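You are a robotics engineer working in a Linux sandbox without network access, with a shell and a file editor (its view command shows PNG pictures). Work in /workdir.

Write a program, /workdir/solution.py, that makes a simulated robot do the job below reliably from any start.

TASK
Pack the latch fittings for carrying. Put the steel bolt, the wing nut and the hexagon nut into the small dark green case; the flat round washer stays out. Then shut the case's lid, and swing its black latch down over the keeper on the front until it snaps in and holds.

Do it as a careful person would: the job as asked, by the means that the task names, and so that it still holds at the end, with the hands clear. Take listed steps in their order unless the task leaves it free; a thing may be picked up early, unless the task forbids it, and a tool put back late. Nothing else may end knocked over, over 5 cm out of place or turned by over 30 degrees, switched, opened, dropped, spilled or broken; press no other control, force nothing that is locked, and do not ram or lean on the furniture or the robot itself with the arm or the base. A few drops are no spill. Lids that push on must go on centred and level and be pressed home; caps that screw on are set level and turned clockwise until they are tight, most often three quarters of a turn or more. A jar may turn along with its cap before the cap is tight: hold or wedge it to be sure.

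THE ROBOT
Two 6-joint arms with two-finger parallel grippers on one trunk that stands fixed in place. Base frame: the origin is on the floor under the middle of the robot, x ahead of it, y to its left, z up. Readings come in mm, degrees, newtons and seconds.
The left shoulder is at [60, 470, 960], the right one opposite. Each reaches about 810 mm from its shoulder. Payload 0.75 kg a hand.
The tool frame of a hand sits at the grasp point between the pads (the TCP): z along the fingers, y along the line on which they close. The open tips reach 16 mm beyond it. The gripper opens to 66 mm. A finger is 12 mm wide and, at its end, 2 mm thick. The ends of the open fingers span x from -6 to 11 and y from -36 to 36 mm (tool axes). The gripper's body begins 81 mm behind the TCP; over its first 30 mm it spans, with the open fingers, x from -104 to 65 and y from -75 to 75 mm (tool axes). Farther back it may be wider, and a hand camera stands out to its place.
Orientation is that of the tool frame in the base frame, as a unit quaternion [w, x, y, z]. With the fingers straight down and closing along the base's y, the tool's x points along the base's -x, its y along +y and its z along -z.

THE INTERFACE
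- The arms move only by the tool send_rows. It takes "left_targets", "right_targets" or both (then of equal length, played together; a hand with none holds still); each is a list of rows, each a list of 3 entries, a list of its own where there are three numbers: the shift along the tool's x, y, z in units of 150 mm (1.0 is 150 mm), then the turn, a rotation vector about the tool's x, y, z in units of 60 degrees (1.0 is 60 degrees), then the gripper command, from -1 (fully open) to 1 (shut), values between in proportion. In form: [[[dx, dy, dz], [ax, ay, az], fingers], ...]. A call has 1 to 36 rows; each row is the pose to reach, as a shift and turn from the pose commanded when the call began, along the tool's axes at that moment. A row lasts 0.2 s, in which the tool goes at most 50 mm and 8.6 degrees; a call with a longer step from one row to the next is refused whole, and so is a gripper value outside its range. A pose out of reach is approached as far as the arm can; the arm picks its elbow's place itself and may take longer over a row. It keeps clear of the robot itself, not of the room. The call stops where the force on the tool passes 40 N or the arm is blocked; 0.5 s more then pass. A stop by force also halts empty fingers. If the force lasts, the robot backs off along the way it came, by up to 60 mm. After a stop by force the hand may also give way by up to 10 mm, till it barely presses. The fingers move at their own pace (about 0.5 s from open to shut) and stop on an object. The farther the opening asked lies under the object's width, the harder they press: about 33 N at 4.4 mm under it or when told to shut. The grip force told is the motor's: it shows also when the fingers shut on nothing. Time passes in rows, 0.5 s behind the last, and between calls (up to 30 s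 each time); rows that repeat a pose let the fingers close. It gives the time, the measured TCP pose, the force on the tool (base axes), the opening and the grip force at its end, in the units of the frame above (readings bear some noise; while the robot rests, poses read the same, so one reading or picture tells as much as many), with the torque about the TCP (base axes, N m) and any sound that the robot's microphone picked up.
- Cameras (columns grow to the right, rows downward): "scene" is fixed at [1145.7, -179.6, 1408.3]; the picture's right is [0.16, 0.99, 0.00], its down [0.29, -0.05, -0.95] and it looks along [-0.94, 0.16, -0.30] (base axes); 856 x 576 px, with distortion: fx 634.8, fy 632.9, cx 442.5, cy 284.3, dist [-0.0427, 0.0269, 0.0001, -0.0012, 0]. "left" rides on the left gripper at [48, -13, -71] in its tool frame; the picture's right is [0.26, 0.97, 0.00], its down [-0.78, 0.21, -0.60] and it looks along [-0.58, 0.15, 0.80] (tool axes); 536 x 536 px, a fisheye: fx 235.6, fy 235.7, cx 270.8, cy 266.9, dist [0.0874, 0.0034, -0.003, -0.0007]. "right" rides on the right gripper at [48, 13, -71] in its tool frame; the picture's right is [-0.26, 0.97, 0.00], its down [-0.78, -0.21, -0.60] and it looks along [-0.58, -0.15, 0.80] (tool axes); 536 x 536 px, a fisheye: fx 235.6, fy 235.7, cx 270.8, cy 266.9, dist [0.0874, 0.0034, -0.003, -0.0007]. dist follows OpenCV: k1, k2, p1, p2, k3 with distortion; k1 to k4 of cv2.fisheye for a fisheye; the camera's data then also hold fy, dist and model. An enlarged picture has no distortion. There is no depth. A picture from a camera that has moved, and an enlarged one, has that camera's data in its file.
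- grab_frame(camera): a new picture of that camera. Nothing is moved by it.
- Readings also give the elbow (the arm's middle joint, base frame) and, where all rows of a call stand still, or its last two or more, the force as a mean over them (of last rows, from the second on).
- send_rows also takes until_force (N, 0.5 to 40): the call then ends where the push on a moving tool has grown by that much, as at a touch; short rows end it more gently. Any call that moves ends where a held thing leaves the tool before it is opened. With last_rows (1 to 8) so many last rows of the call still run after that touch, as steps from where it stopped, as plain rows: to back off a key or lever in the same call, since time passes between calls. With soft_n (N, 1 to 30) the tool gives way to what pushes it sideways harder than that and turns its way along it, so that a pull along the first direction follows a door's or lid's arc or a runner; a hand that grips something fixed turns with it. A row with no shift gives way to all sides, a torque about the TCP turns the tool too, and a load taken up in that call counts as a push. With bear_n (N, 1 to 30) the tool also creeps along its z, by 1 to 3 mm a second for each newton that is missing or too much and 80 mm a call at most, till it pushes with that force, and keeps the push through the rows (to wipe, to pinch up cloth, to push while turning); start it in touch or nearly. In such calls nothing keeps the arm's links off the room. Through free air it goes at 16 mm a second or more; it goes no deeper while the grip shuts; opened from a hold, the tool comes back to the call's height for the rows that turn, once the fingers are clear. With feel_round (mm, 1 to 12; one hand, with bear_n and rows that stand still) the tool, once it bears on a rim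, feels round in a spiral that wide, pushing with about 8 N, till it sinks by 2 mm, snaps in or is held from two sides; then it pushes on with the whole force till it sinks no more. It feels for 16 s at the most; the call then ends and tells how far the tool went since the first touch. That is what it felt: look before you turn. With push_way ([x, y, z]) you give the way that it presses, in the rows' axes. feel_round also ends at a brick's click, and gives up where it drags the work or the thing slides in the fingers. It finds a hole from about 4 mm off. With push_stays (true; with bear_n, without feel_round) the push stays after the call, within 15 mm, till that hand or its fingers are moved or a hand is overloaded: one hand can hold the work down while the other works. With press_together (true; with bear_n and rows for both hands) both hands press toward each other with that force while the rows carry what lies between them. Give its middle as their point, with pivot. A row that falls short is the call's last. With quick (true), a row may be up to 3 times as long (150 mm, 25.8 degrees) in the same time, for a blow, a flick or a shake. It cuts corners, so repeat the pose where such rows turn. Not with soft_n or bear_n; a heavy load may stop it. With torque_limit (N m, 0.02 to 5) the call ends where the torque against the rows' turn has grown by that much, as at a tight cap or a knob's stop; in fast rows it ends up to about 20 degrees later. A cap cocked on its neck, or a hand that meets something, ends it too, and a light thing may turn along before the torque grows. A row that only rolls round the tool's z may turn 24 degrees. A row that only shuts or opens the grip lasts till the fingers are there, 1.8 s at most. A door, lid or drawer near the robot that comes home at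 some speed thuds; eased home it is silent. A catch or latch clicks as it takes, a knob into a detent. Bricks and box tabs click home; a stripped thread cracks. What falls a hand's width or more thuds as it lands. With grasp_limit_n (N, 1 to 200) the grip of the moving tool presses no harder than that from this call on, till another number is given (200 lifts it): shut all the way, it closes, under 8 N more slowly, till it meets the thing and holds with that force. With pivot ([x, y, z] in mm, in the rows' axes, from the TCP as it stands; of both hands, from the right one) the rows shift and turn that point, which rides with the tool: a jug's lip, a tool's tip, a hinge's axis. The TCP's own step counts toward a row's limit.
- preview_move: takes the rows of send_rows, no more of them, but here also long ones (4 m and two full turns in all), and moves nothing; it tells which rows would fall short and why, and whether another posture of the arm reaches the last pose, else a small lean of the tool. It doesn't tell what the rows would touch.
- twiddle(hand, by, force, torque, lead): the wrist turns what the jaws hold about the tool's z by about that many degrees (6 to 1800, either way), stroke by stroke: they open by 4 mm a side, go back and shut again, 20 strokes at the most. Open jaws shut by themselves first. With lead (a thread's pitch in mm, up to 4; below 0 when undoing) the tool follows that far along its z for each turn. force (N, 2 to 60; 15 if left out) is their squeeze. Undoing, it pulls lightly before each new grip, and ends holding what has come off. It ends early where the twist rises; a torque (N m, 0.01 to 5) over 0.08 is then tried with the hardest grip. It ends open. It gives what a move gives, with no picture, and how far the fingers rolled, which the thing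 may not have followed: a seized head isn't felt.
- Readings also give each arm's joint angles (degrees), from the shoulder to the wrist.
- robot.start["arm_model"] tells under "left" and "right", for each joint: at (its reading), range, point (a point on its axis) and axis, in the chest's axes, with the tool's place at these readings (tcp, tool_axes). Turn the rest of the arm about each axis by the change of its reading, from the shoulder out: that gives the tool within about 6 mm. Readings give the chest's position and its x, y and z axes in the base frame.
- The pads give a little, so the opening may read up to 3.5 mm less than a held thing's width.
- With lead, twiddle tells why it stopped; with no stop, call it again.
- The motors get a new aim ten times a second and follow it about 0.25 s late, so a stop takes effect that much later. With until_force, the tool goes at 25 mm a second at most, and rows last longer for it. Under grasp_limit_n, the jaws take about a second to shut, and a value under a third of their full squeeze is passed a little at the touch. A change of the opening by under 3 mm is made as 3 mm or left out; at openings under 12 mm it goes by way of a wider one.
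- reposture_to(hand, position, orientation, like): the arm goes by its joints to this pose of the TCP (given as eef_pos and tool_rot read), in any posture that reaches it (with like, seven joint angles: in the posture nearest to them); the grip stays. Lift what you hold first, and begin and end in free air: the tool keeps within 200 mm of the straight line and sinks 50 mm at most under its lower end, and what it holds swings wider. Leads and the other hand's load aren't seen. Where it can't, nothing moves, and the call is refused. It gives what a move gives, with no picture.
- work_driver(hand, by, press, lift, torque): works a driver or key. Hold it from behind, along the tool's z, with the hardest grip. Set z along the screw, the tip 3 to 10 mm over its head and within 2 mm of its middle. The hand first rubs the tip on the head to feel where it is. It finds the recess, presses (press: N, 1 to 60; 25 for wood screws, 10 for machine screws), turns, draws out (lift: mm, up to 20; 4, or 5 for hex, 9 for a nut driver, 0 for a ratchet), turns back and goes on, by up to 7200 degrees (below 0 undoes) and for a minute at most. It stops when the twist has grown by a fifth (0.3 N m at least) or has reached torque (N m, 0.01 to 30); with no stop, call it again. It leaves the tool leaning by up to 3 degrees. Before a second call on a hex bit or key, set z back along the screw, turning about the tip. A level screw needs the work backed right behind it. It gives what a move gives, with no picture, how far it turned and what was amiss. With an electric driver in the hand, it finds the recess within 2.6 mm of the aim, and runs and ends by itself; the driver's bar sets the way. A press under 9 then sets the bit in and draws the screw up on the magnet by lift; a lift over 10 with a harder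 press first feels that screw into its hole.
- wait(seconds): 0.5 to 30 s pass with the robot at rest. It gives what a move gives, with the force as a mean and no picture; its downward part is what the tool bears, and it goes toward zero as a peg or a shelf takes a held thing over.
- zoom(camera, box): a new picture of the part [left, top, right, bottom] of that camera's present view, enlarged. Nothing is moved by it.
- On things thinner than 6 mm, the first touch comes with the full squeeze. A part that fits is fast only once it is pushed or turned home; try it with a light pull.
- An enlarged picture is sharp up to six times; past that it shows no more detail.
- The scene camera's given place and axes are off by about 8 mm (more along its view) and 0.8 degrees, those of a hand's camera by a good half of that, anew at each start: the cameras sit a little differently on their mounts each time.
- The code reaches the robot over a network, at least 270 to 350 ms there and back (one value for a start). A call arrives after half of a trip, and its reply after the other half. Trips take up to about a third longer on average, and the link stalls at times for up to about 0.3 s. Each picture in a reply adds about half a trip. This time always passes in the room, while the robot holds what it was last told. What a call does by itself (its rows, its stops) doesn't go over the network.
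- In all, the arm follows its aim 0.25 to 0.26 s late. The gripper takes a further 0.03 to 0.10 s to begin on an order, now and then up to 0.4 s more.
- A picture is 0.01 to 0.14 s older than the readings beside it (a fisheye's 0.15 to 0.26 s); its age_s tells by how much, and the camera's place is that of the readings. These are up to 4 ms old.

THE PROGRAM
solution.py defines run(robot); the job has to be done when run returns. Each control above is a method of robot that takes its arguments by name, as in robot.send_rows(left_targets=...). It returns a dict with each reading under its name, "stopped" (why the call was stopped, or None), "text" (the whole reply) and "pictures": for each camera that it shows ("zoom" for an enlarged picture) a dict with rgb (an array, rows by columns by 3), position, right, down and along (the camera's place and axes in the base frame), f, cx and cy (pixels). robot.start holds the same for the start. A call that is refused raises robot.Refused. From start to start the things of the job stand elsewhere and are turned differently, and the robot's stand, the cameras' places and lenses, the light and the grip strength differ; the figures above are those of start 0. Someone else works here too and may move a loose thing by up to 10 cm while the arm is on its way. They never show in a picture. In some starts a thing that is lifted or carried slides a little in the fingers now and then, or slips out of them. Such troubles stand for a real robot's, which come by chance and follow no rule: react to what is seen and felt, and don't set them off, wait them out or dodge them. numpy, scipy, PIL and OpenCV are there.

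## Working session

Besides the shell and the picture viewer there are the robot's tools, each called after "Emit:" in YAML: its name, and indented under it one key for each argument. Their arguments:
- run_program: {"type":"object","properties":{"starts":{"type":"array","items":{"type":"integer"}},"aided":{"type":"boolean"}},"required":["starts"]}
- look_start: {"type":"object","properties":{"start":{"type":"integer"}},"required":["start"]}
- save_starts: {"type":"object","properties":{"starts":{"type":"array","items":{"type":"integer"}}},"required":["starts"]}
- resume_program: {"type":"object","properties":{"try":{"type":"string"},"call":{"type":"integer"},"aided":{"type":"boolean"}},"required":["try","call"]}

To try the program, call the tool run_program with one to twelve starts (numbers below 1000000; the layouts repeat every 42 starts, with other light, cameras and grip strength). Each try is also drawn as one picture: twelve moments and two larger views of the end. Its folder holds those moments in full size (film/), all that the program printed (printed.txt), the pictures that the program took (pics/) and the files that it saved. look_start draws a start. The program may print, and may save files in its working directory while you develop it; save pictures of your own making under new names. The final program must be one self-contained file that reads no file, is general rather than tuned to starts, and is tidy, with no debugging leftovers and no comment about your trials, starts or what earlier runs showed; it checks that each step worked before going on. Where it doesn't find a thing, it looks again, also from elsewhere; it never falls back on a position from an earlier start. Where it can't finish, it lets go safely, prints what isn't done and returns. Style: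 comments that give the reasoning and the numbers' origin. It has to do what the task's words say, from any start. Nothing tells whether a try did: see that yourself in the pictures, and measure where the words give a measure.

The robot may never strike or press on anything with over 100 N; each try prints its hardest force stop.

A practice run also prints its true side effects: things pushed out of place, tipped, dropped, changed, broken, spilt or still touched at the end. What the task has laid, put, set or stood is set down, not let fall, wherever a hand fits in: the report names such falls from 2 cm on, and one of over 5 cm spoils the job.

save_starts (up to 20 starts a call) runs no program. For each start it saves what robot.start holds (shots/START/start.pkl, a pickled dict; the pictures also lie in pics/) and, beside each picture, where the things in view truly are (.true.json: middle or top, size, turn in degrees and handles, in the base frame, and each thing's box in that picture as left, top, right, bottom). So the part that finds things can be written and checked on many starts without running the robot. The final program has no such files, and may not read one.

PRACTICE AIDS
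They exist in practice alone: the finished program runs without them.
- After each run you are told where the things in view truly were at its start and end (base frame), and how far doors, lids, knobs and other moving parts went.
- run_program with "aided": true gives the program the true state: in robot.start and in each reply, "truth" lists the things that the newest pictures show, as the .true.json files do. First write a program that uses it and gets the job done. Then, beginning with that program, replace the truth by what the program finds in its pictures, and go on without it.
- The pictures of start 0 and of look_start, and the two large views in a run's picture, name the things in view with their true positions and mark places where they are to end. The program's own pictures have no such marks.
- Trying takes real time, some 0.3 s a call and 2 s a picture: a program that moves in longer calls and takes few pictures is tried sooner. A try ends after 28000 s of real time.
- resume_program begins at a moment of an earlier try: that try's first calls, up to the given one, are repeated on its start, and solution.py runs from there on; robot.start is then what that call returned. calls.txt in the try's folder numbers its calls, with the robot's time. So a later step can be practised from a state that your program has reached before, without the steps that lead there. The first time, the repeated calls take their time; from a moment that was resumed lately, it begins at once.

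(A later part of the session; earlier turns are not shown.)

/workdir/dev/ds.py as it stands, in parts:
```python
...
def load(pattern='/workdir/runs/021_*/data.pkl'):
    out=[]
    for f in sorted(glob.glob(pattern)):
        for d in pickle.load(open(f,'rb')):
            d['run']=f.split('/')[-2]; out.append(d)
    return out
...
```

```bash
cd /workdir && sh() { sed -e 's/array(//g' -e 's/\])/]/g' -e 's/  */ /g' -e 's/\.0\b//g' -e 's/\.,/,/g' $1 | cut -c1-200; }; sh runs/024_start38/notes.txt | sed -n '6,200p' | grep -v '^ '
```

```text
[9 p4] case left 0 [(105, 234, 245)] (2, [-0.1, -2.3, 2.7, 1.2, 0. , 0.4, -0.1, 2.2, -0.1])
[9 p4] sweep left 0.6 37 14 [ 15.1 7. -17.3 35.2]
[12 p5] case left 0 [(105, 319, 408)] (3, [-5.7, -4.1, -4.3, -0.9, 0.4, -0.9, 0. , 2.6, 0.7])
[14 p6] case left 0 [(105, 215, 268)] (2, [-0. , -1.2, 0.5, 0.3, -0.1, 0.2, -0.1, 0.7, 0.1])
[17 p6] REPLY None ['heard: thud']
[19 p7] case left 0 [(0, 127, 158), (105, 90, 235)] (4, [-2.8, 1.1, -3.4, 0.8, 0.5, -0.3, 0.6, 0.6, 0.2])
[19 p7] [493, 83, 958] -100 t0 lid -0 latch 74.2
[19 p7] latch left [(2.3, 17, 5), (0.3, 39, 11)]
[21 p8] case left 0 [(0, 86, 109)] (1, [ 2. , -0.6, 1.4, 0.4, 0. , 0.3, -0.4, 0.7, -0. ])
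[26 p9] case right 0 [(0, 147, 236)] (2, [-2.1, 3.7, 2.9, -0.4, -0.1, -0.1, 1.1, -1.7, 0.4])
[28 p10] case right 0 [(0, 118, 159)] (2, [ 0.8, 0.5, 0.6, -0.1, 0.5, -0.1, -0.1, -0.2, 0.3])
[30 p10] squeeze 0 ([-74, -2, 45.], [ 7, 24, -4.]) ([54, 7, 87.], [ 2, 2, -3.]) [499, 82, 958] -100 t0 lid -0 latch 5.8
[31 p10] squeeze 5 ([-71, -5, 44.], [ 4, 24, -4.]) ([54, 6, 89.], [-11, 5, 2.]) [502, 80, 959] -99 t1 lid -0 latch 5.5
[32 p10] squeeze 10 ([-70, -8, 46.], [-1, 26, -3.]) ([54, 5, 87.], [-12, 8, 3.]) [502, 78, 958] -97 t0 lid -0 latch 5
[33 p10] squeeze 15 ([-69, -10, 47.], [-7, 18, -4.]) ([54, 5, 86.], [-2, 5, 4.]) [502, 77, 958] -96 t0 lid -0 latch 4.5
[34 p10] squeeze 20 ([-68, -13, 47.], [-18, -0, -6.]) ([54, 5, 86.], [-6, 9, 5.]) [502, 75, 958] -95 t0 lid -0 latch 4.1
[35 p10] squeeze 25 ([-67, -14, 49.], [-14, 26, -3.]) ([55, 4, 86.], [-5, 9, 5.]) [502, 74, 958] -94 t0 lid -0 latch 4.1
[36 p10] squeeze 30 ([-68, -15, 50.], [-19, 26, -2.]) ([54, 3, 86.], [2, 8, 7.]) [501, 71, 958] -93 t0 lid -0 latch 4.1
[37 p10] squeeze 35 ([-68, -17, 52.], [-23, 29, -2.]) ([53, 2, 85.], [-5, 12, 6.]) [501, 70, 958] -93 t0 lid -0 latch 4.1
[38 p10] REPLY stopped in row 4 (right hand): the arm was blocked (hand on something outside); the commanded pose is now the measured one ['stops so far: 1']
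[38 p10] squeeze 40 ([-68, -18, 52.], [ -4, -10, -1.]) ([54, 3, 86.], [ 7, -2, 1.]) [502, 69, 958] -92 t0 lid -0 latch 5.7
[39 p10] REPLY None ['stops so far: 1']
[40 p10] REPLY None ['stops so far: 1']
[41 p10] REPLY stopped in row 4 (left hand): the force on the tool passed its limit at 40 N (the readings are from after the stop); the commanded pose is now the measured one ['stops so far: 2, the ha
[42 p10] REPLY None ['stops so far: 2, the hardest at 40 N']
[43 p10] REPLY None ['stops so far: 2, the hardest at 40 N']
[43 p10] latch left [(2.2, 23, 5), (0.3, 39, 11)]
[44 p10] REPLY None ['stops so far: 2, the hardest at 40 N']
[45 p11] TRUE small case [493, 83, 958] -> [502, 69, 958] -92 0
[45 p11] case left 0 [(0, 58, 125)] (12, [ 0.2, 1.6, 0. , 0. , 0.2, 0.1, 1.2, -4.1, -0.6])
[45 p11] case left 25 [(0, 103, 144)] (2, [ 0.1, -0. , 0.1, 0. , 0.1, -0.1, 9. , -13.3, 8.1])
[46 p11] REPLY None ['stops so far: 2, the hardest at 40 N']
[47 p11] REPLY None ['stops so far: 2, the hardest at 40 N']
[48 p11] REPLY None ['stops so far: 2, the hardest at 40 N']
[49 p12] case right 0 [(0, 145, 235)] (1, [ 0.3, 1.3, 0.7, -0.1, -0.3, -0. , 0.4, -0.2, 0.1])
[50 p12] REPLY None ['stops so far: 2, the hardest at 40 N']
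[51 p13] case right 0 [(0, 129, 164)] (1, [ 0.2, 0.3, -0. , 0. , 0.2, 0.1, -0.1, 0. , -0.1])
[52 p13] REPLY None ['stops so far: 2, the hardest at 40 N']
[53 p13] REPLY None ['stops so far: 2, the hardest at 40 N']
[54 p13] REPLY None ['stops so far: 2, the hardest at 40 N']
[54 p13] squeeze 0 ([-79, -1, 44.], [ 7, 22, -4.]) ([52, 11, 85.], [-11, 5, -1.]) [504, 68, 958] -92 t0 lid -0 latch 5.8
[55 p13] REPLY None ['stops so far: 2, the hardest at 40 N']
[55 p13] squeeze 5 ([-74, -7, 45.], [ 2, 7, -4.]) ([52, 9, 85.], [-21, 8, 2.]) [508, 67, 958] -91 t0 lid -0 latch 5.5
[56 p13] REPLY None ['stops so far: 2, the hardest at 40 N']
[56 p13] squeeze 10 ([-72, -10, 47.], [ 2, 21, -5.]) ([52, 8, 84.], [-4, 5, 3.]) [510, 63, 958] -88 t0 lid -0 latch 5.2
[57 p13] REPLY None ['stops so far: 2, the hardest at 40 N']
[57 p13] squeeze 15 ([-71, -11, 47.], [-3, 20, -3.]) ([52, 8, 84.], [-12, 9, 4.]) [510, 62, 958] -87 t0 lid -0 latch 4.7
[58 p13] REPLY None ['stops so far: 2, the hardest at 40 N']
[58 p13] squeeze 20 ([-68, -14, 48.], [-9, 17, -4.]) ([53, 7, 83.], [-10, 11, 5.]) [512, 58, 958] -84 t0 lid -0 latch 4.3
[59 p13] REPLY None ['stops so far: 2, the hardest at 40 N']
[59 p13] squeeze 25 ([-67, -17, 51.], [-12, 19, -3.]) ([53, 7, 83.], [ 4, 10, 7.]) [513, 57, 958] -83 t0 lid -0 latch 4.1
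[60 p13] REPLY None ['stops so far: 2, the hardest at 40 N']
[60 p13] squeeze 30 ([-66, -19, 51.], [-18, 15, -3.]) ([53, 7, 83.], [11, 10, 8.]) [513, 56, 958] -82 t0 lid -0 latch 4.1
[61 p13] REPLY None ['stops so far: 2, the hardest at 40 N']
[61 p13] squeeze 35 ([-67, -21, 51.], [-19, 21, -2.]) ([53, 7, 83.], [ 0, 16, 8.]) [513, 56, 958] -82 t0 lid -0 latch 4.1
[62 p13] REPLY None ['stops so far: 2, the hardest at 40 N']
[62 p13] squeeze 40 ([-66, -24, 51.], [-26, 12, -5.]) ([52, 7, 82.], [ 1, 19, 9.]) [514, 54, 958] -80 t0 lid -0 latch 4
[63 p13] REPLY stopped in row 4 (right hand): the arm was blocked (hand on something outside); the commanded pose is now the measured one ['stops so far: 3, the hardest at 40 N']
[63 p13] squeeze 45 ([-67, -25, 54.], [-2, -3, -0.]) ([53, 8, 82.], [ 2, -1, 1.]) [514, 53, 958] -79 t0 lid -0 latch 5.7
[64 p13] REPLY None ['stops so far: 3, the hardest at 40 N']
[65 p13] REPLY None ['stops so far: 3, the hardest at 40 N']
[66 p13] REPLY None ['stops so far: 3, the hardest at 40 N']
[67 p13] REPLY None ['stops so far: 3, the hardest at 40 N']
[68 p13] REPLY None ['stops so far: 3, the hardest at 40 N']
[68 p13] latch left [(0.8, 31, 6), (0, 39, 12)]
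[69 p13] REPLY None ['stops so far: 3, the hardest at 40 N']
[70 p14] TRUE small case [502, 68, 958] -> [514, 53, 958] -79 0
[70 p14] case left 0 [(0, 56, 121)] (13, [ 0.6, 2.5, 0.2, 0.1, 0.2, 0.2, -0.2, -4.4, -0.3])
[70 p14] case left 25 [(0, 229, 262)] (4, [ 0. , -0.1, 0.3, 0.2, 0.1, -0.1, 13.4, -15.1, 12.8])
[70 p14] latch left [(0.1, 40, 6), (0, 59, 12)]
[71 p14] REPLY None ['stops so far: 3, the hardest at 40 N']
[72 p15] case left 0 [(0, 101, 124)] (0, [ 0.2, 0.2, -0.3, -0.1, 0.1, 0. , -0.1, -0.2, -0.1])
[73 p15] REPLY None ['stops so far: 3, the hardest at 40 N']
[74 p15] REPLY None ['stops so far: 3, the hardest at 40 N']
[75 p15] REPLY None ['stops so far: 3, the hardest at 40 N']
[76 p15] REPLY None ['stops so far: 3, the hardest at 40 N']
[77 p16] case right 0 [(0, 141, 236)] (1, [ 0.6, -0.6, 0.3, -0.1, -0.2, -0.1, -1.1, 0.6, -0.2])
[78 p16] REPLY None ['stops so far: 3, the hardest at 40 N']
[79 p17] case right 0 [(0, 114, 177)] (1, [-0.1, 0.1, -1.1, 0.1, 0.1, 0. , 0.1, 0.1, -0.1])
[80 p17] REPLY None ['stops so far: 3, the hardest at 40 N']
[81 p17] REPLY None ['stops so far: 3, the hardest at 40 N']
[82 p17] REPLY None ['stops so far: 3, the hardest at 40 N']
[82 p17] squeeze 0 ([-80, -1, 47.], [ 7, 22, -2.]) ([60, 2, 83.], [-23, 8, 1.]) [514, 53, 958] -79 t0 lid -0 latch 5.8
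[83 p17] REPLY None ['stops so far: 3, the hardest at 40 N']
[83 p17] squeeze 5 ([-77, -5, 48.], [ 5, 21, -2.]) ([55, -4, 79.], [-22, 9, 2.]) [517, 54, 958] -79 t0 lid -0 latch 5.7
[84 p17] REPLY None ['stops so far: 3, the hardest at 40 N']
[84 p17] squeeze 10 ([-76, -8, 49.], [ 1, 15, -3.]) ([55, -5, 78.], [-18, 10, 2.]) [518, 54, 958] -79 t0 lid -0 latch 5.3
[85 p17] REPLY None ['stops so far: 3, the hardest at 40 N']
[85 p17] squeeze 15 ([-74, -11, 51.], [-1, 21, -2.]) ([55, -6, 77.], [-10, 10, 4.]) [519, 52, 958] -78 t0 lid -0 latch 5
[86 p17] REPLY None ['stops so far: 3, the hardest at 40 N']
[86 p17] squeeze 20 ([-74, -13, 52.], [-5, 18, -3.]) ([55, -7, 77.], [-11, 14, 5.]) [520, 50, 958] -78 t0 lid -0 latch 4.7
[87 p17] REPLY None ['stops so far: 3, the hardest at 40 N']
[87 p17] squeeze 25 ([-72, -16, 54.], [-11, 18, -1.]) ([56, -8, 77.], [ 1, 14, 7.]) [521, 48, 959] -76 t0 lid -0 latch 4.3
[88 p17] REPLY None ['stops so far: 3, the hardest at 40 N']
[88 p17] squeeze 30 ([-70, -20, 54.], [-14, 16, -0.]) ([57, -9, 77.], [-2, 17, 8.]) [523, 46, 959] -75 t0 lid -0 latch 4.1
[89 p17] REPLY None ['stops so far: 3, the hardest at 40 N']
[89 p17] squeeze 35 ([-68, -23, 57.], [-17, 14, 0.]) ([58, -9, 77.], [22, 13, 9.]) [524, 45, 959] -74 t0 lid -0 latch 4
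[90 p17] REPLY None ['stops so far: 3, the hardest at 40 N']
[90 p17] squeeze 40 ([-68, -25, 58.], [-20, 9, -1.]) ([59, -9, 76.], [ 2, 22, 8.]) [525, 45, 959] -74 t0 lid -0 latch 4
[91 p17] REPLY stopped in row 4 (left hand): the arm was blocked (hand on something outside); the commanded pose is now the measured one ['stops so far: 4, the hardest at 40 N']
[91 p17] squeeze 45 ([-68, -25, 59.], [-2, -5, 0.]) ([60, -8, 77.], [10, -2, 2.]) [526, 44, 958] -73 t0 lid -0 latch 5.7
[92 p17] REPLY None ['stops so far: 4, the hardest at 40 N']
[93 p17] REPLY None ['stops so far: 4, the hardest at 40 N']
[94 p17] REPLY None ['stops so far: 4, the hardest at 40 N']
[95 p17] REPLY None ['stops so far: 4, the hardest at 40 N']
[96 p17] REPLY None ['stops so far: 4, the hardest at 40 N']
[96 p17] latch left [(0.1, 40, 6), (0, 58, 12)]
[97 p17] REPLY None ['stops so far: 4, the hardest at 40 N']
[98 p18] TRUE small case [514, 53, 958] -> [526, 44, 958] -73 0
[98 p18] case left 0 [(0, 60, 141)] (12, [-0.7, 1.4, 0.5, 0.1, 0.1, 0.2, 2.5, -3.3, -0.6])
[98 p18] case left 25 [(0, 223, 266)] (2, [-0. , 0.1, 0.4, -0.1, -0.1, -0. , 15.4, -9.1, 9.1])
[98 p18] Traceback (most recent call last):
<run_path>.Unfinished: the latch did not click
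```

```bash
cd /workdir && cat > dev/n.sh <<'E'
#!/bin/sh
sed -e 's/array(//g' -e 's/\])/]/g' -e 's/  */ /g' -e 's/\.0\b//g' -e 's/\.,/,/g' /workdir/runs/$1/notes.txt | cut -c1-200
E
chmod +x dev/n.sh; for s in 13 9 21; do dev/n.sh 024_start$s | sed -n '/sweep/,$p'; echo; done
```

```text
[15 p7] sweep right 0.3 35 14 [ 14.1 6.3 -28. 0.8]
[18 p8] case right 0 [(105, 191, 208)] (2, [ 9.1, 0.9, -3. , -0.2, 0. , -1.1, 2.8, 2.5, 0.5])
[20 p9] case right 0 [(105, 109, 135)] (1, [ 0.3, 0.2, -1.3, 0.3, -0. , -0.1, 0.6, 0.4, 0.2])
[25 p10] case right 0 [(0, 129, 155), (105, 84, 210)] (2, [-2.8, 1. , 0.4, 0.1, 0.1, 0.6, 0.9, -0.8, 0.2])
[25 p10] [476, -212, 958] -92 t0 lid -0 latch 79.2
[25 p10] latch right [(0.2, 35, 6), (2.2, 19, 8)]
[27 p11] case right 0 [(0, 16, 233)] (1, [-2.5, -1. , -0.9, -0. , -0.1, 0.4, 0.6, 0.2, 0.1])
[27 p11] case right 25 [(0, 19, 237)] (2, [ 0.1, -0.5, 3.6, 0. , 0.5, 0. , -0.2, 9.1, -1.8])
[29 p12] case right 0 [(0, 208, 239)] (0, [ 0.4, -0.3, 1.5, -0.1, -0.4, -0.1, 0.1, -0.2, 0. ])
[34 p13] case left 0 [(0, 177, 253)] (3, [-5.6, -4.5, -1.4, -0.6, -0.3, 0.3, 1.8, 1.7, -0.3])
[36 p14] case left 0 [(0, 136, 179)] (1, [ 0.2, -1.1, 0.3, 0.3, 0.1, 0.2, -0.6, 0.8, 0. ])
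[41 p14] squeeze 0 ([-74, 2, 48.], [ 6, -20, -8.]) ([60, -3, 83.], [-8, -2, -4.]) [482, -212, 958] -93 t0 lid -0 latch 5.7
[42 p14] squeeze 5 ([-71, 6, 45.], [ 5, -23, -3.]) ([61, -1, 83.], [12, -2, -1.]) [485, -211, 958] -93 t0 lid -0 latch 5.2
[43 p14] squeeze 10 ([-69, 7, 45.], [ -3, -17, -3.]) ([61, 1, 82.], [15, -2, 0.]) [486, -209, 958] -93 t0 lid -0 latch 4.6
[44 p14] squeeze 15 ([-69, 10, 44.], [ -4, -24, -2.]) ([60, 2, 82.], [ 2, -4, 1.]) [486, -208, 958] -94 t0 lid -0 latch 4
[45 p14] REPLY None ['heard: click']
[45 p14] squeeze 20 ([-67, 14, 43.], [-11, -15, -2.]) ([60, 3, 82.], [-4, -4, 3.]) [486, -205, 958] -95 t0 lid -0 latch -0
[46 p14] released ([-67, 15, 42.], [-2, 3, 0.]) ([60, 3, 82.], [-17, -2, 0.]) [486, -205, 958] -95 t0 lid -0 latch -0

[9 p4] sweep left 0.6 30 14 [ 13.2 6.5 -35. 0. ]
[12 p5] case left 0 [(105, 139, 154)] (4, [10.6, -0. , -6.1, 0.8, 1.2, -0.3, 0.4, -1.5, 0.4])
[14 p6] case left 0 [(105, 80, 110)] (15, [-2.7, -2. , -5.9, -0.9, 0.1, 0.8, 2. , -1.5, -0. ])
[14 p6] case left 25 [(105, 79, 110)] (9, [ 0.2, 1. , -6.2, -0.8, 0.1, 0.2, 5. , 3.4, -0.6])
[20 p7] case left 0 [(0, 137, 156), (105, 81, 187)] (3, [ 0.9, -1.1, 1.6, 1. , -0.3, -0. , 0.4, 0. , 0.2])
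[20 p7] [342, 99, 958] -94 t0 lid -0 latch 74.5
[20 p7] latch right [(0, 48, 6), (0, 47, 12)]
[23 p8] case right 0 [(0, 143, 222)] (6, [ 9.9, -2. , 6.2, 0.5, -1.3, -1. , -4.3, -1. , -0.1])
[28 p9] case left 0 [(0, 177, 233)] (5, [-3.8, -4.2, -0.8, -0. , -1.2, 0.5, 1.7, -0.8, -0.4])
[30 p10] case left 0 [(0, 150, 199)] (1, [-0. , 0.3, 0.9, -0.1, -0.1, -0.1, -0.2, -0.1, 0.2])
[34 p10] squeeze 0 ([-78, 5, 46.], [ -1, -12, -3.]) ([61, 2, 79.], [-15, -14, 2.]) [344, 99, 958] -94 t0 lid -0 latch 5.6
[35 p10] squeeze 5 ([-75, 6, 47.], [ -1, -13, -3.]) ([56, 6, 78.], [-5, -7, 4.]) [347, 99, 958] -94 t0 lid -0 latch 5.5
[36 p10] squeeze 10 ([-75, 9, 48.], [ -7, -10, -4.]) ([56, 6, 77.], [ -6, -16, 4.]) [347, 100, 958] -94 t0 lid -0 latch 4.9
[37 p10] squeeze 15 ([-74, 10, 49.], [-11, -12, -3.]) ([56, 8, 77.], [ -4, -16, 4.]) [347, 101, 958] -94 t0 lid -0 latch 4.3
[38 p10] squeeze 20 ([-73, 13, 49.], [-15, -13, -2.]) ([56, 9, 77.], [ 1, -18, 6.]) [347, 103, 958] -94 t0 lid -0 latch 3.8
[39 p10] REPLY None ['heard: click']
[39 p10] squeeze 25 ([-72, 15, 49.], [-17, -13, -4.]) ([56, 10, 77.], [ 15, -10, 8.]) [347, 103, 959] -94 t0 lid -0 latch -0
[40 p10] released ([-71, 16, 50.], [ -1, -10, -2.]) ([56, 10, 77.], [9, 7, 5.]) [347, 103, 958] -94 t0 lid -0 latch -0

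[9 p4] sweep right 0.5 37 14 [ 15.1 7.8 -17.1 31.2]
[13 p5] case right 0 [(105, 323, 419)] (1, [-3.4, 4.1, -1.3, 0.2, 0.7, -0.4, 0.9, -2.2, -0.2])
[15 p6] case right 0 [(105, 189, 271)] (2, [ 0.5, 0.8, -0.6, -0.2, 0.3, 0. , -0.2, -0.2, -0.1])
[18 p6] REPLY None ['heard: thud']
[20 p7] case right 0 [(0, 99, 165), (105, 108, 290)] (6, [-3.4, -2.1, 1. , 0. , -1.2, 0.1, -0.1, -0.6, -0.2])
[20 p7] case right 25 [(0, 99, 165), (105, 107, 290)] (4, [-0. , 0.2, 1. , 0.2, -1.2, 0. , 3.3, 2.1, -0.9])
[22 p8] case right 0 [(0, 178, 198), (105, 118, 368)] (1, [-0.1, -0.1, 3.3, -0. , -0.2, -0.2, 0.5, 0.1, 0.2])
[22 p8] [527, -87, 958] -95 t0 lid -0 latch 79.9
[22 p8] latch right [(1, 28, 6), (0.1, 39, 12)]
[24 p9] case right 0 [(0, 9, 115)] (0, [-1. , -0.1, 1.4, 0. , -0. , 0.2, -0.1, -0.3, 0. ])
[24 p9] case right 25 [(0, 13, 126)] (1, [-0.2, 0.2, 2.2, -0.2, -0.2, -0. , 1.9, 7.5, 2.1])
[26 p10] case right 0 [(0, 221, 242)] (0, [-1. , 0.6, -0.2, -0.2, -0.1, -0. , 0.1, -0. , 0.2])
[31 p11] case left 0 [(0, 171, 236)] (6, [ 7.9, -1.1, -6.3, 1.7, -0.8, 0.1, 0.4, -1. , -0.8])
[33 p12] case left 0 [(0, 116, 157)] (1, [ 0.1, -0.8, 0.7, 0.2, 0.2, 0.2, -0.4, 0.6, -0.1])
[37 p12] squeeze 0 ([-76, 3, 48.], [ 7, -21, -2.]) ([56, -7, 84.], [-10, -3, 0.]) [532, -88, 958] -95 t0 lid -0 latch 5.6
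[38 p12] squeeze 5 ([-72, 9, 46.], [ 6, -24, -4.]) ([54, -3, 83.], [-25, -8, 0.]) [536, -88, 958] -95 t0 lid -0 latch 5.3
[39 p12] squeeze 10 ([-70, 11, 48.], [ 3, -21, -3.]) ([54, -1, 83.], [-22, -12, 3.]) [537, -85, 958] -97 t0 lid -0 latch 4.8
[40 p12] squeeze 15 ([-69, 14, 49.], [ -2, -22, -1.]) ([54, -1, 82.], [-18, -10, 2.]) [538, -83, 958] -97 t0 lid -0 latch 4.3
[41 p12] squeeze 20 ([-68, 16, 49.], [ -8, -11, -3.]) ([53, -1, 82.], [-11, -12, 3.]) [538, -82, 958] -99 t0 lid -0 latch 2.4
[42 p12] REPLY None ['heard: click']
[42 p12] squeeze 25 ([-64, 21, 46.], [-12, -15, -4.]) ([55, 0, 82.], [ -8, -13, 4.]) [540, -78, 958] -102 t0 lid -0 latch -0
[43 p12] released ([-64, 22, 46.], [ 1, -2, -4.]) ([55, 1, 81.], [-4, 0, 3.]) [541, -77, 958] -103 t0 lid -0 latch -0
```

```bash
cd /workdir && grep -n -A8 "def resumed" dev/base.py; ls runs/015_start23/pics | tr '\n' ' '; python - <<'E'
import pickle
L=pickle.load(open('/workdir/runs/024_start38/log.pkl','rb'))
print(L[37][2]['text']); print([t for t in L[37][2]['truth'] if 'latch' in t['name']])
E
```

```text
000_left.json 000_left.png 000_right.json 000_right.png 000_scene.json 000_scene.png 002_right.json 002_right.png 005_right.json 005_right.png 009_left.json 009_left.png 012_left.json 012_left.png 016_left.json 016_left.png 026_left.json 026_left.png 029_left.json 029_left.png 032_left.json 032_left.png 035_right.json 035_right.png 041_zoom.json 041_zoom.png 044_zoom.json 044_zoom.png 070_right.json 070_right.png 071_zoom.json 071_zoom.png 074_right.json 074_right.png 075_zoom.json 075_zoom.png 079_left.json 079_left.png 080_left.json 080_left.png 081_zoom.json 081_zoom.png clock: 97.2
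left_eef_pos: [562.3, 102.2, 1024.3]
left_tool_rot: [-0.158, -0.35, -0.643, 0.662]
left_ft_force: [-5.1, 11.7, 6.1]
left_ft_torque: [0.25, -0.88, 0.97]
left_finger_gap: 66.0
left_grip_force: 0.4
left_joint angles: [17.6, 56.8, 0.0, 40.0, 86.1, 87.1, -48.6]
left_elbow: [329.9, 383.9, 1074.0]
right_eef_pos: [413.5, 71.6, 982.4]
right_tool_rot: [0.55, -0.073, 0.826, 0.096]
right_ft_force: [-23.1, 28.7, -1.5]
right_ft_torque: [0.09, 0.24, 0.02]
right_finger_gap: 0.0
right_grip_force: 23.8
right_joint angles: [70.5, 40.1, 0.0, 68.1, -75.8, 52.0, 101.2]
right_elbow: [140.0, -245.2, 1151.0]
left joints allow a turn about the tool's z of: [130.0, -220.0]
right joints allow a turn about the tool's z of: [70.0, -270.0]
chest position: [-0.3, -0.0, 960.0]
chest axes: [[1.0, 0.0, 0.0001], [0.0, 1.0, 0.0], [-0.0001, 0.0, 1.0]]
[{'name': 'small case latch', 'centre': [432.0, 73.0, 987.0], 'handles': [[429.0, 73.0, 971.0]], 'moves': 'turns', 'axis': [0.04, 1.0, 0.0], 'pivot': [440.0, 73.0, 1007.0], 'now': 4.1, 'shut_open': [0.0, 80.0]}]
```

```bash
cd /workdir && ls && ls src dev runs && wc -l src/*.py && cat dev/build.sh dev/n.sh
```

```text
dev
pics
runs
shots
solution.py
src
start0
dev:
armerr.pkl
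armerr.py
armfit.py
base.py
build.sh
calls.py
casefit.pkl
devlog.py
ds.py
exp1.py
exp10.py
exp11.py
exp12.py
exp13.py
exp14.py
exp15.py
exp2.py
exp3.py
exp4.py
exp5.py
exp6.py
exp7.py
exp8.py
exp9.py
fitcase.py
fitfinger.py
geo.py
grid.py
lag.npy
lag2.py
lag3.py
latchm.py
lay.py
m0.png
m1.png
mont.py
n.sh
show_fits.py
stiff.py
stiff2.py
t_case.py
t_close.py
t_dims.py
t_false.py
t_fitvar.py
t_hold.py
t_lag.py
t_lid.py
t_marks.py
t_match.py
t_plan.py
t_stop.py
t_stop2.py
table.py

runs:
002_start1
005_start21
006_start13
006_start26
006_start38
007_start0
008_start17
008_start23
008_start4
009_start23
010_start19
010_start23
011_start19
011_start23
012_start13
012_start23
013_start101
013_start102
013_start103
013_start104
014_start101
014_start102
014_start103
015_start23
016_start23
017_start23
018_start23
019_start23
020_start23
021_start10
021_start13
021_start22
021_start25
021_start3
021_start32
021_start33
021_start8
022_start0
023_start0
023_start38
024_start13
024_start21
024_start38
024_start9

src:
a_geometry.py
b_vision.py
b_x_parts.py
c_room.py
c_x_plan.py
c_y_close.py
d_robot.py
e_job.py
f_close.py
  241 src/a_geometry.py
  219 src/b_vision.py
  205 src/b_x_parts.py
  136 src/c_room.py
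  179 src/c_x_plan.py
   79 src/c_y_close.py
  215 src/d_robot.py
  390 src/e_job.py
   94 src/f_close.py
 1758 total
#!/bin/sh
cd /workdir && cat src/*.py "$@" > solution.py && python -c "import ast;ast.parse(open('solution.py').read())"
#!/bin/sh
sed -e 's/array(//g' -e 's/\])/]/g' -e 's/  */ /g' -e 's/\.0\b//g' -e 's/\.,/,/g' /workdir/runs/$1/notes.txt | cut -c1-200
```

```bash
cd /workdir && cat src/f_close.py src/c_y_close.py
```

```text
class Closer(Packer):
    """Shuts the case and latches it."""

    @property
    def latched(self):
        return self.lid == 0 and any("click" in sound for sound in self.link.sounds)

    def shut_lid(self):
        for _ in range(5):
            sweep = min((LidSweep(hand, self.case) for hand in SHOULDER), key=lambda sweep: sweep.cost)
            note("sweep", sweep.hand, round(sweep.cost, 1), round(sweep.free), round(sweep.slack), sweep.values)
            if sweep.possible:
                self.sweep_lid(sweep)
            if self.lid == 0:
                return
        raise Unfinished("the lid would not shut")

    def sweep_lid(self, sweep):
        arm = self.use(sweep.hand)
        arm.opening = FULL_GAP
        if not self.approach(arm, sweep.pose(LID_OPEN, 70)):
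            return
        before = self.case @ sweep.pose(LID_OPEN, 70)
        arm.glide(self.case @ sweep.pose(LID_OPEN))
        if not self.case_stays(arm):
            arm.glide(before)
            return
        arm.settle(self.case @ sweep.pose(LID_OPEN), 3)
        arm.set_opening(sweep.OPENING)
        # The lid hangs on the lower finger and lands early; from 22 degrees on it is eased home.
        for angles in (np.arange(LID_OPEN - 2, 21, -3), np.arange(21, -2.5, -1)):
            arm.follow([arm.aim(self.case @ sweep.pose(lid)) for lid in angles])
        arm.glide(self.case @ sweep.pose(-2, 80), 50)
        self.check_case(arm, lids=(0, LID_OPEN))       # by its weight the lid rests at one end or the other

    def latch_lid(self):
        self.link.sounds.clear()
        for _ in range(5):
            plans = [(Backing(hand, self.case), LatchPush(other, self.case))
                     for hand, other in (("left", "right"), ("right", "left"))]
            backing, push = min(plans, key=lambda plan: plan[0].cost + plan[1].cost)
            note("latch", backing.hand, [(round(p.cost, 1), round(p.free), round(p.slack)) for p in (backing, push)])
            if backing.possible and push.possible:
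                self.snap(backing, push)
            if self.latched:
                return
        raise Unfinished("the latch did not click")

    def snap(self, backing, push):
        """One hand backs the case while the other swings the latch down and presses it in."""
        backer, pusher = self.use(backing.hand), self.arms[push.hand]
        backer.opening, pusher.opening = FULL_GAP, 0
        if not self.approach(backer, backing.pose(12, 110)):
            return
        backer.glide(self.case @ backing.pose(12))
        backer.settle(self.case @ backing.pose(5), 3)
        self.use(backing.hand, push.hand)
        if self.approach(pusher, push.pose(LATCH_OPEN, 15).shifted([-50, 0, 15])):
            pusher.glide(self.case @ push.pose(LATCH_OPEN, 8))
            if self.case_stays(pusher):
                # The latch swings freely until its hook meets the keeper, at 6 degrees.
                pusher.settle(self.case @ push.pose(LATCH_OPEN, 4), 3)
                pusher.follow([pusher.aim(self.case @ push.pose(latch)) for latch in np.arange(LATCH_OPEN, 7, -4)], rest=1)
                self.latch = 0
                self.squeeze(pusher, backer)
            pusher.glide(pusher.pose.shifted(self.case.R @ [-45, 0, 10]))
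        backer.glide(backer.pose.shifted(12 * self.case.R[:, 0]))
        backer.glide(backer.pose.shifted(self.case.R @ [0, 80 * backer.side, 40]))
        self.use()

    def squeeze(self, pusher, backer):
        """Presses from both sides, ever harder, until the latch clicks. A catch takes up to 25 N, and of
        the force asked for some three quarters arrive. Both hands creep toward the pusher's side
        meanwhile, which keeps the joints' friction in a known direction and its reading low."""
        inward, aside = self.case.R[:, 0], self.case.R[:, 1] * pusher.side
        forces = np.r_[np.zeros(4), np.linspace(1, 45, 36)]
        shifts = np.outer(0.4 * np.arange(1, len(forces) + 1), aside)
        ramps = {pusher: pusher.pressing(shifts, np.outer(forces + 2, inward)),
                 backer: backer.pressing(shifts, np.outer(0.9 * forces, -inward - 0.2 * UP))}
        span = (backer.pose.p - pusher.pose.p) @ inward
        for done in range(0, len(forces), 4):
            closed_in = span - (backer.pose.p - pusher.pose.p) @ inward
            if self.latched or closed_in > 24:      # hands that close in so far haven't the latch between them
                break
            why = self.link.send({arm: ramp[done:done + 4] for arm, ramp in ramps.items()})
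            note("  squeeze", round(forces[done + 3]), *[(self.case.into(a.pose.out(TIP)).round(), np.round(self.link.readings[a.hand + "_ft_force"])) for a in ramps], REC.state())
            if why:
                return
        # Both let up together, or the one left pressing would shove the case away.
        slack = {arm: arm.command.twist_to(arm.pressing([np.zeros(3)], [np.zeros(3)])[0]) for arm in ramps}
        self.link.send({arm: [arm.command.nudged(share * twist) for share in eased(6)] for arm, twist in slack.items()})
        note("  released", *[(self.case.into(a.pose.out(TIP)).round(), np.round(self.link.readings[a.hand + "_ft_force"])) for a in ramps], REC.state())


class LidSweep:
    """How a hand shuts the lid. The open latch stands out from the lid like a handle: the fingers come
    from the side, lie above and under it and ride with it, so that the lid can't fall."""
    OPENING = 42.0

    def __init__(self, hand, case):
        self.hand, self.side, self.case = hand, np.sign(SHOULDER[hand][1]), case
        self.points = hand_points(self.OPENING)
        self.rooms = {lid: Room(case, lid, None) for lid in (LID_OPEN, 70, 35, -4)}
        square = np.array([20.0, 10, -15, 15])
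        self.cost = self.arrange(cheapest(self.arrange, [(10, 70), (0, 35), (-35, 0), (0, 38)], [square], tries=100))
        self.possible = self.free > 5 and self.slack > 3

    def pose(self, lid, back=0.0):
        """The tool's pose in the case's frame at an angle of the lid, `back` mm withdrawn."""
        toward_hinge, toward_top = (np.interp(lid, [0, LID_OPEN], pair) for pair in self.values.reshape(2, 2))
        R = turn([0, 0, self.side * toward_hinge]) @ turn([-self.side * (90 + toward_top), 0, 0]) @ DOWN
        return lid_frame(lid) @ at_tip([-93, 0, 84] + (6 - back) * R[:, 2], R)

    def arrange(self, values):
        self.values = values
        ends = [self.case @ self.pose(lid, 60) for lid in (LID_OPEN, 0)]
        poses = {lid: self.case @ self.pose(lid) for lid in self.rooms}
        self.free = min(freedom(self.hand, pose) for pose in [*ends, *poses.values()])
        self.slack = min(self.rooms[lid].slack(pose, self.points) for lid, pose in poses.items())
        return burden(self.free, self.slack, 14) + 0.5 * np.sum((values / [70, 35, 45, 35]) ** 2)


class LatchPush:
    """How a hand's shut fingertips swing the latch down and press on it from the front."""

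    def __init__(self, hand, case):
        self.hand, self.case, self.room = hand, case, Room(case, 0, None)
        self.points = hand_points(0)
        self.cost = self.arrange(cheapest(self.arrange, [(-60, 60), (45, 75), (-30, 30)], tries=100))
        self.possible = self.free > 5 and self.slack > 0

    def pose(self, latch, off=0.0):
        """The pose in the case's frame, `off` mm before the latch's face. The tips begin well up the
        latch, where they can't miss it, and end near its lower edge, where they have the most leverage."""
        frame = latch_frame(0, latch)
        lead = ((FINGERTIP - TIP) @ self.R.T @ frame.R[:, 0]).max()
        return at_tip(frame.out([-71 - lead - off, 0, np.interp(latch, [0, LATCH_OPEN], [48, 57])]), self.R)

    def arrange(self, values):
        azimuth, tilt, roll = values
        self.R = pointing(azimuth, tilt, roll)
        poses = [self.case @ self.pose(latch, off) for latch, off in ((LATCH_OPEN, 25), (0, 0), (0, -35), (0, 45))]
        self.free = min(freedom(self.hand, pose) for pose in poses)
        self.slack = self.room.slack(poses[1], self.points)
        return burden(self.free, self.slack, 8) + (azimuth / 50) ** 2 + ((tilt - 62) / 25) ** 2 + (roll / 60) ** 2


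class Backing:
    """How a hand backs the case, which is too light to stay put while its latch is pressed in. The hand
    comes from the side, wide open for the sake of reach, and lays its farther fingertip behind the back
    wall, under the hinge and in line with the latch."""

    def __init__(self, hand, case):
        self.hand, self.side, self.case, self.room = hand, np.sign(SHOULDER[hand][1]), case, Room(case, 0, 0)
        self.points = hand_points(FULL_GAP)
        self.cost = self.arrange(cheapest(self.arrange, [(-10, 45), (45, 92), (30, 110), (0, 30), (45, 64)], tries=200))
        self.possible = self.free > 5 and self.slack > 2

    def pose(self, off, back=0.0):
        """The pose in the case's frame, `off` mm behind the wall and `back` mm withdrawn."""
        return self.touch.shifted([off, 0, 0] - back * self.touch.R[:, 2] * [0, 1, 1])

    def arrange(self, values):
        hook, tilt, roll, aside, height = values
        R = pointing(-self.side * (90 + hook), tilt, -self.side * roll)
        finger = np.sign(R[0, 1]) * FULL_GAP / 2
        lead = ((FINGERTIP - TIP) @ R[0]).max()
        self.touch = at_tip([64 + lead, self.side * aside, height] - finger * R[:, 1], R)
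        self.free = min(freedom(self.hand, self.case @ self.pose(off, back)) for off, back in ((6, -10), (10, 60)))
        self.slack = self.room.slack(self.case @ self.pose(8), self.points)
        return burden(self.free, self.slack, 7) + (aside / 18) ** 2 + ((height - 52) / 14) ** 2
```

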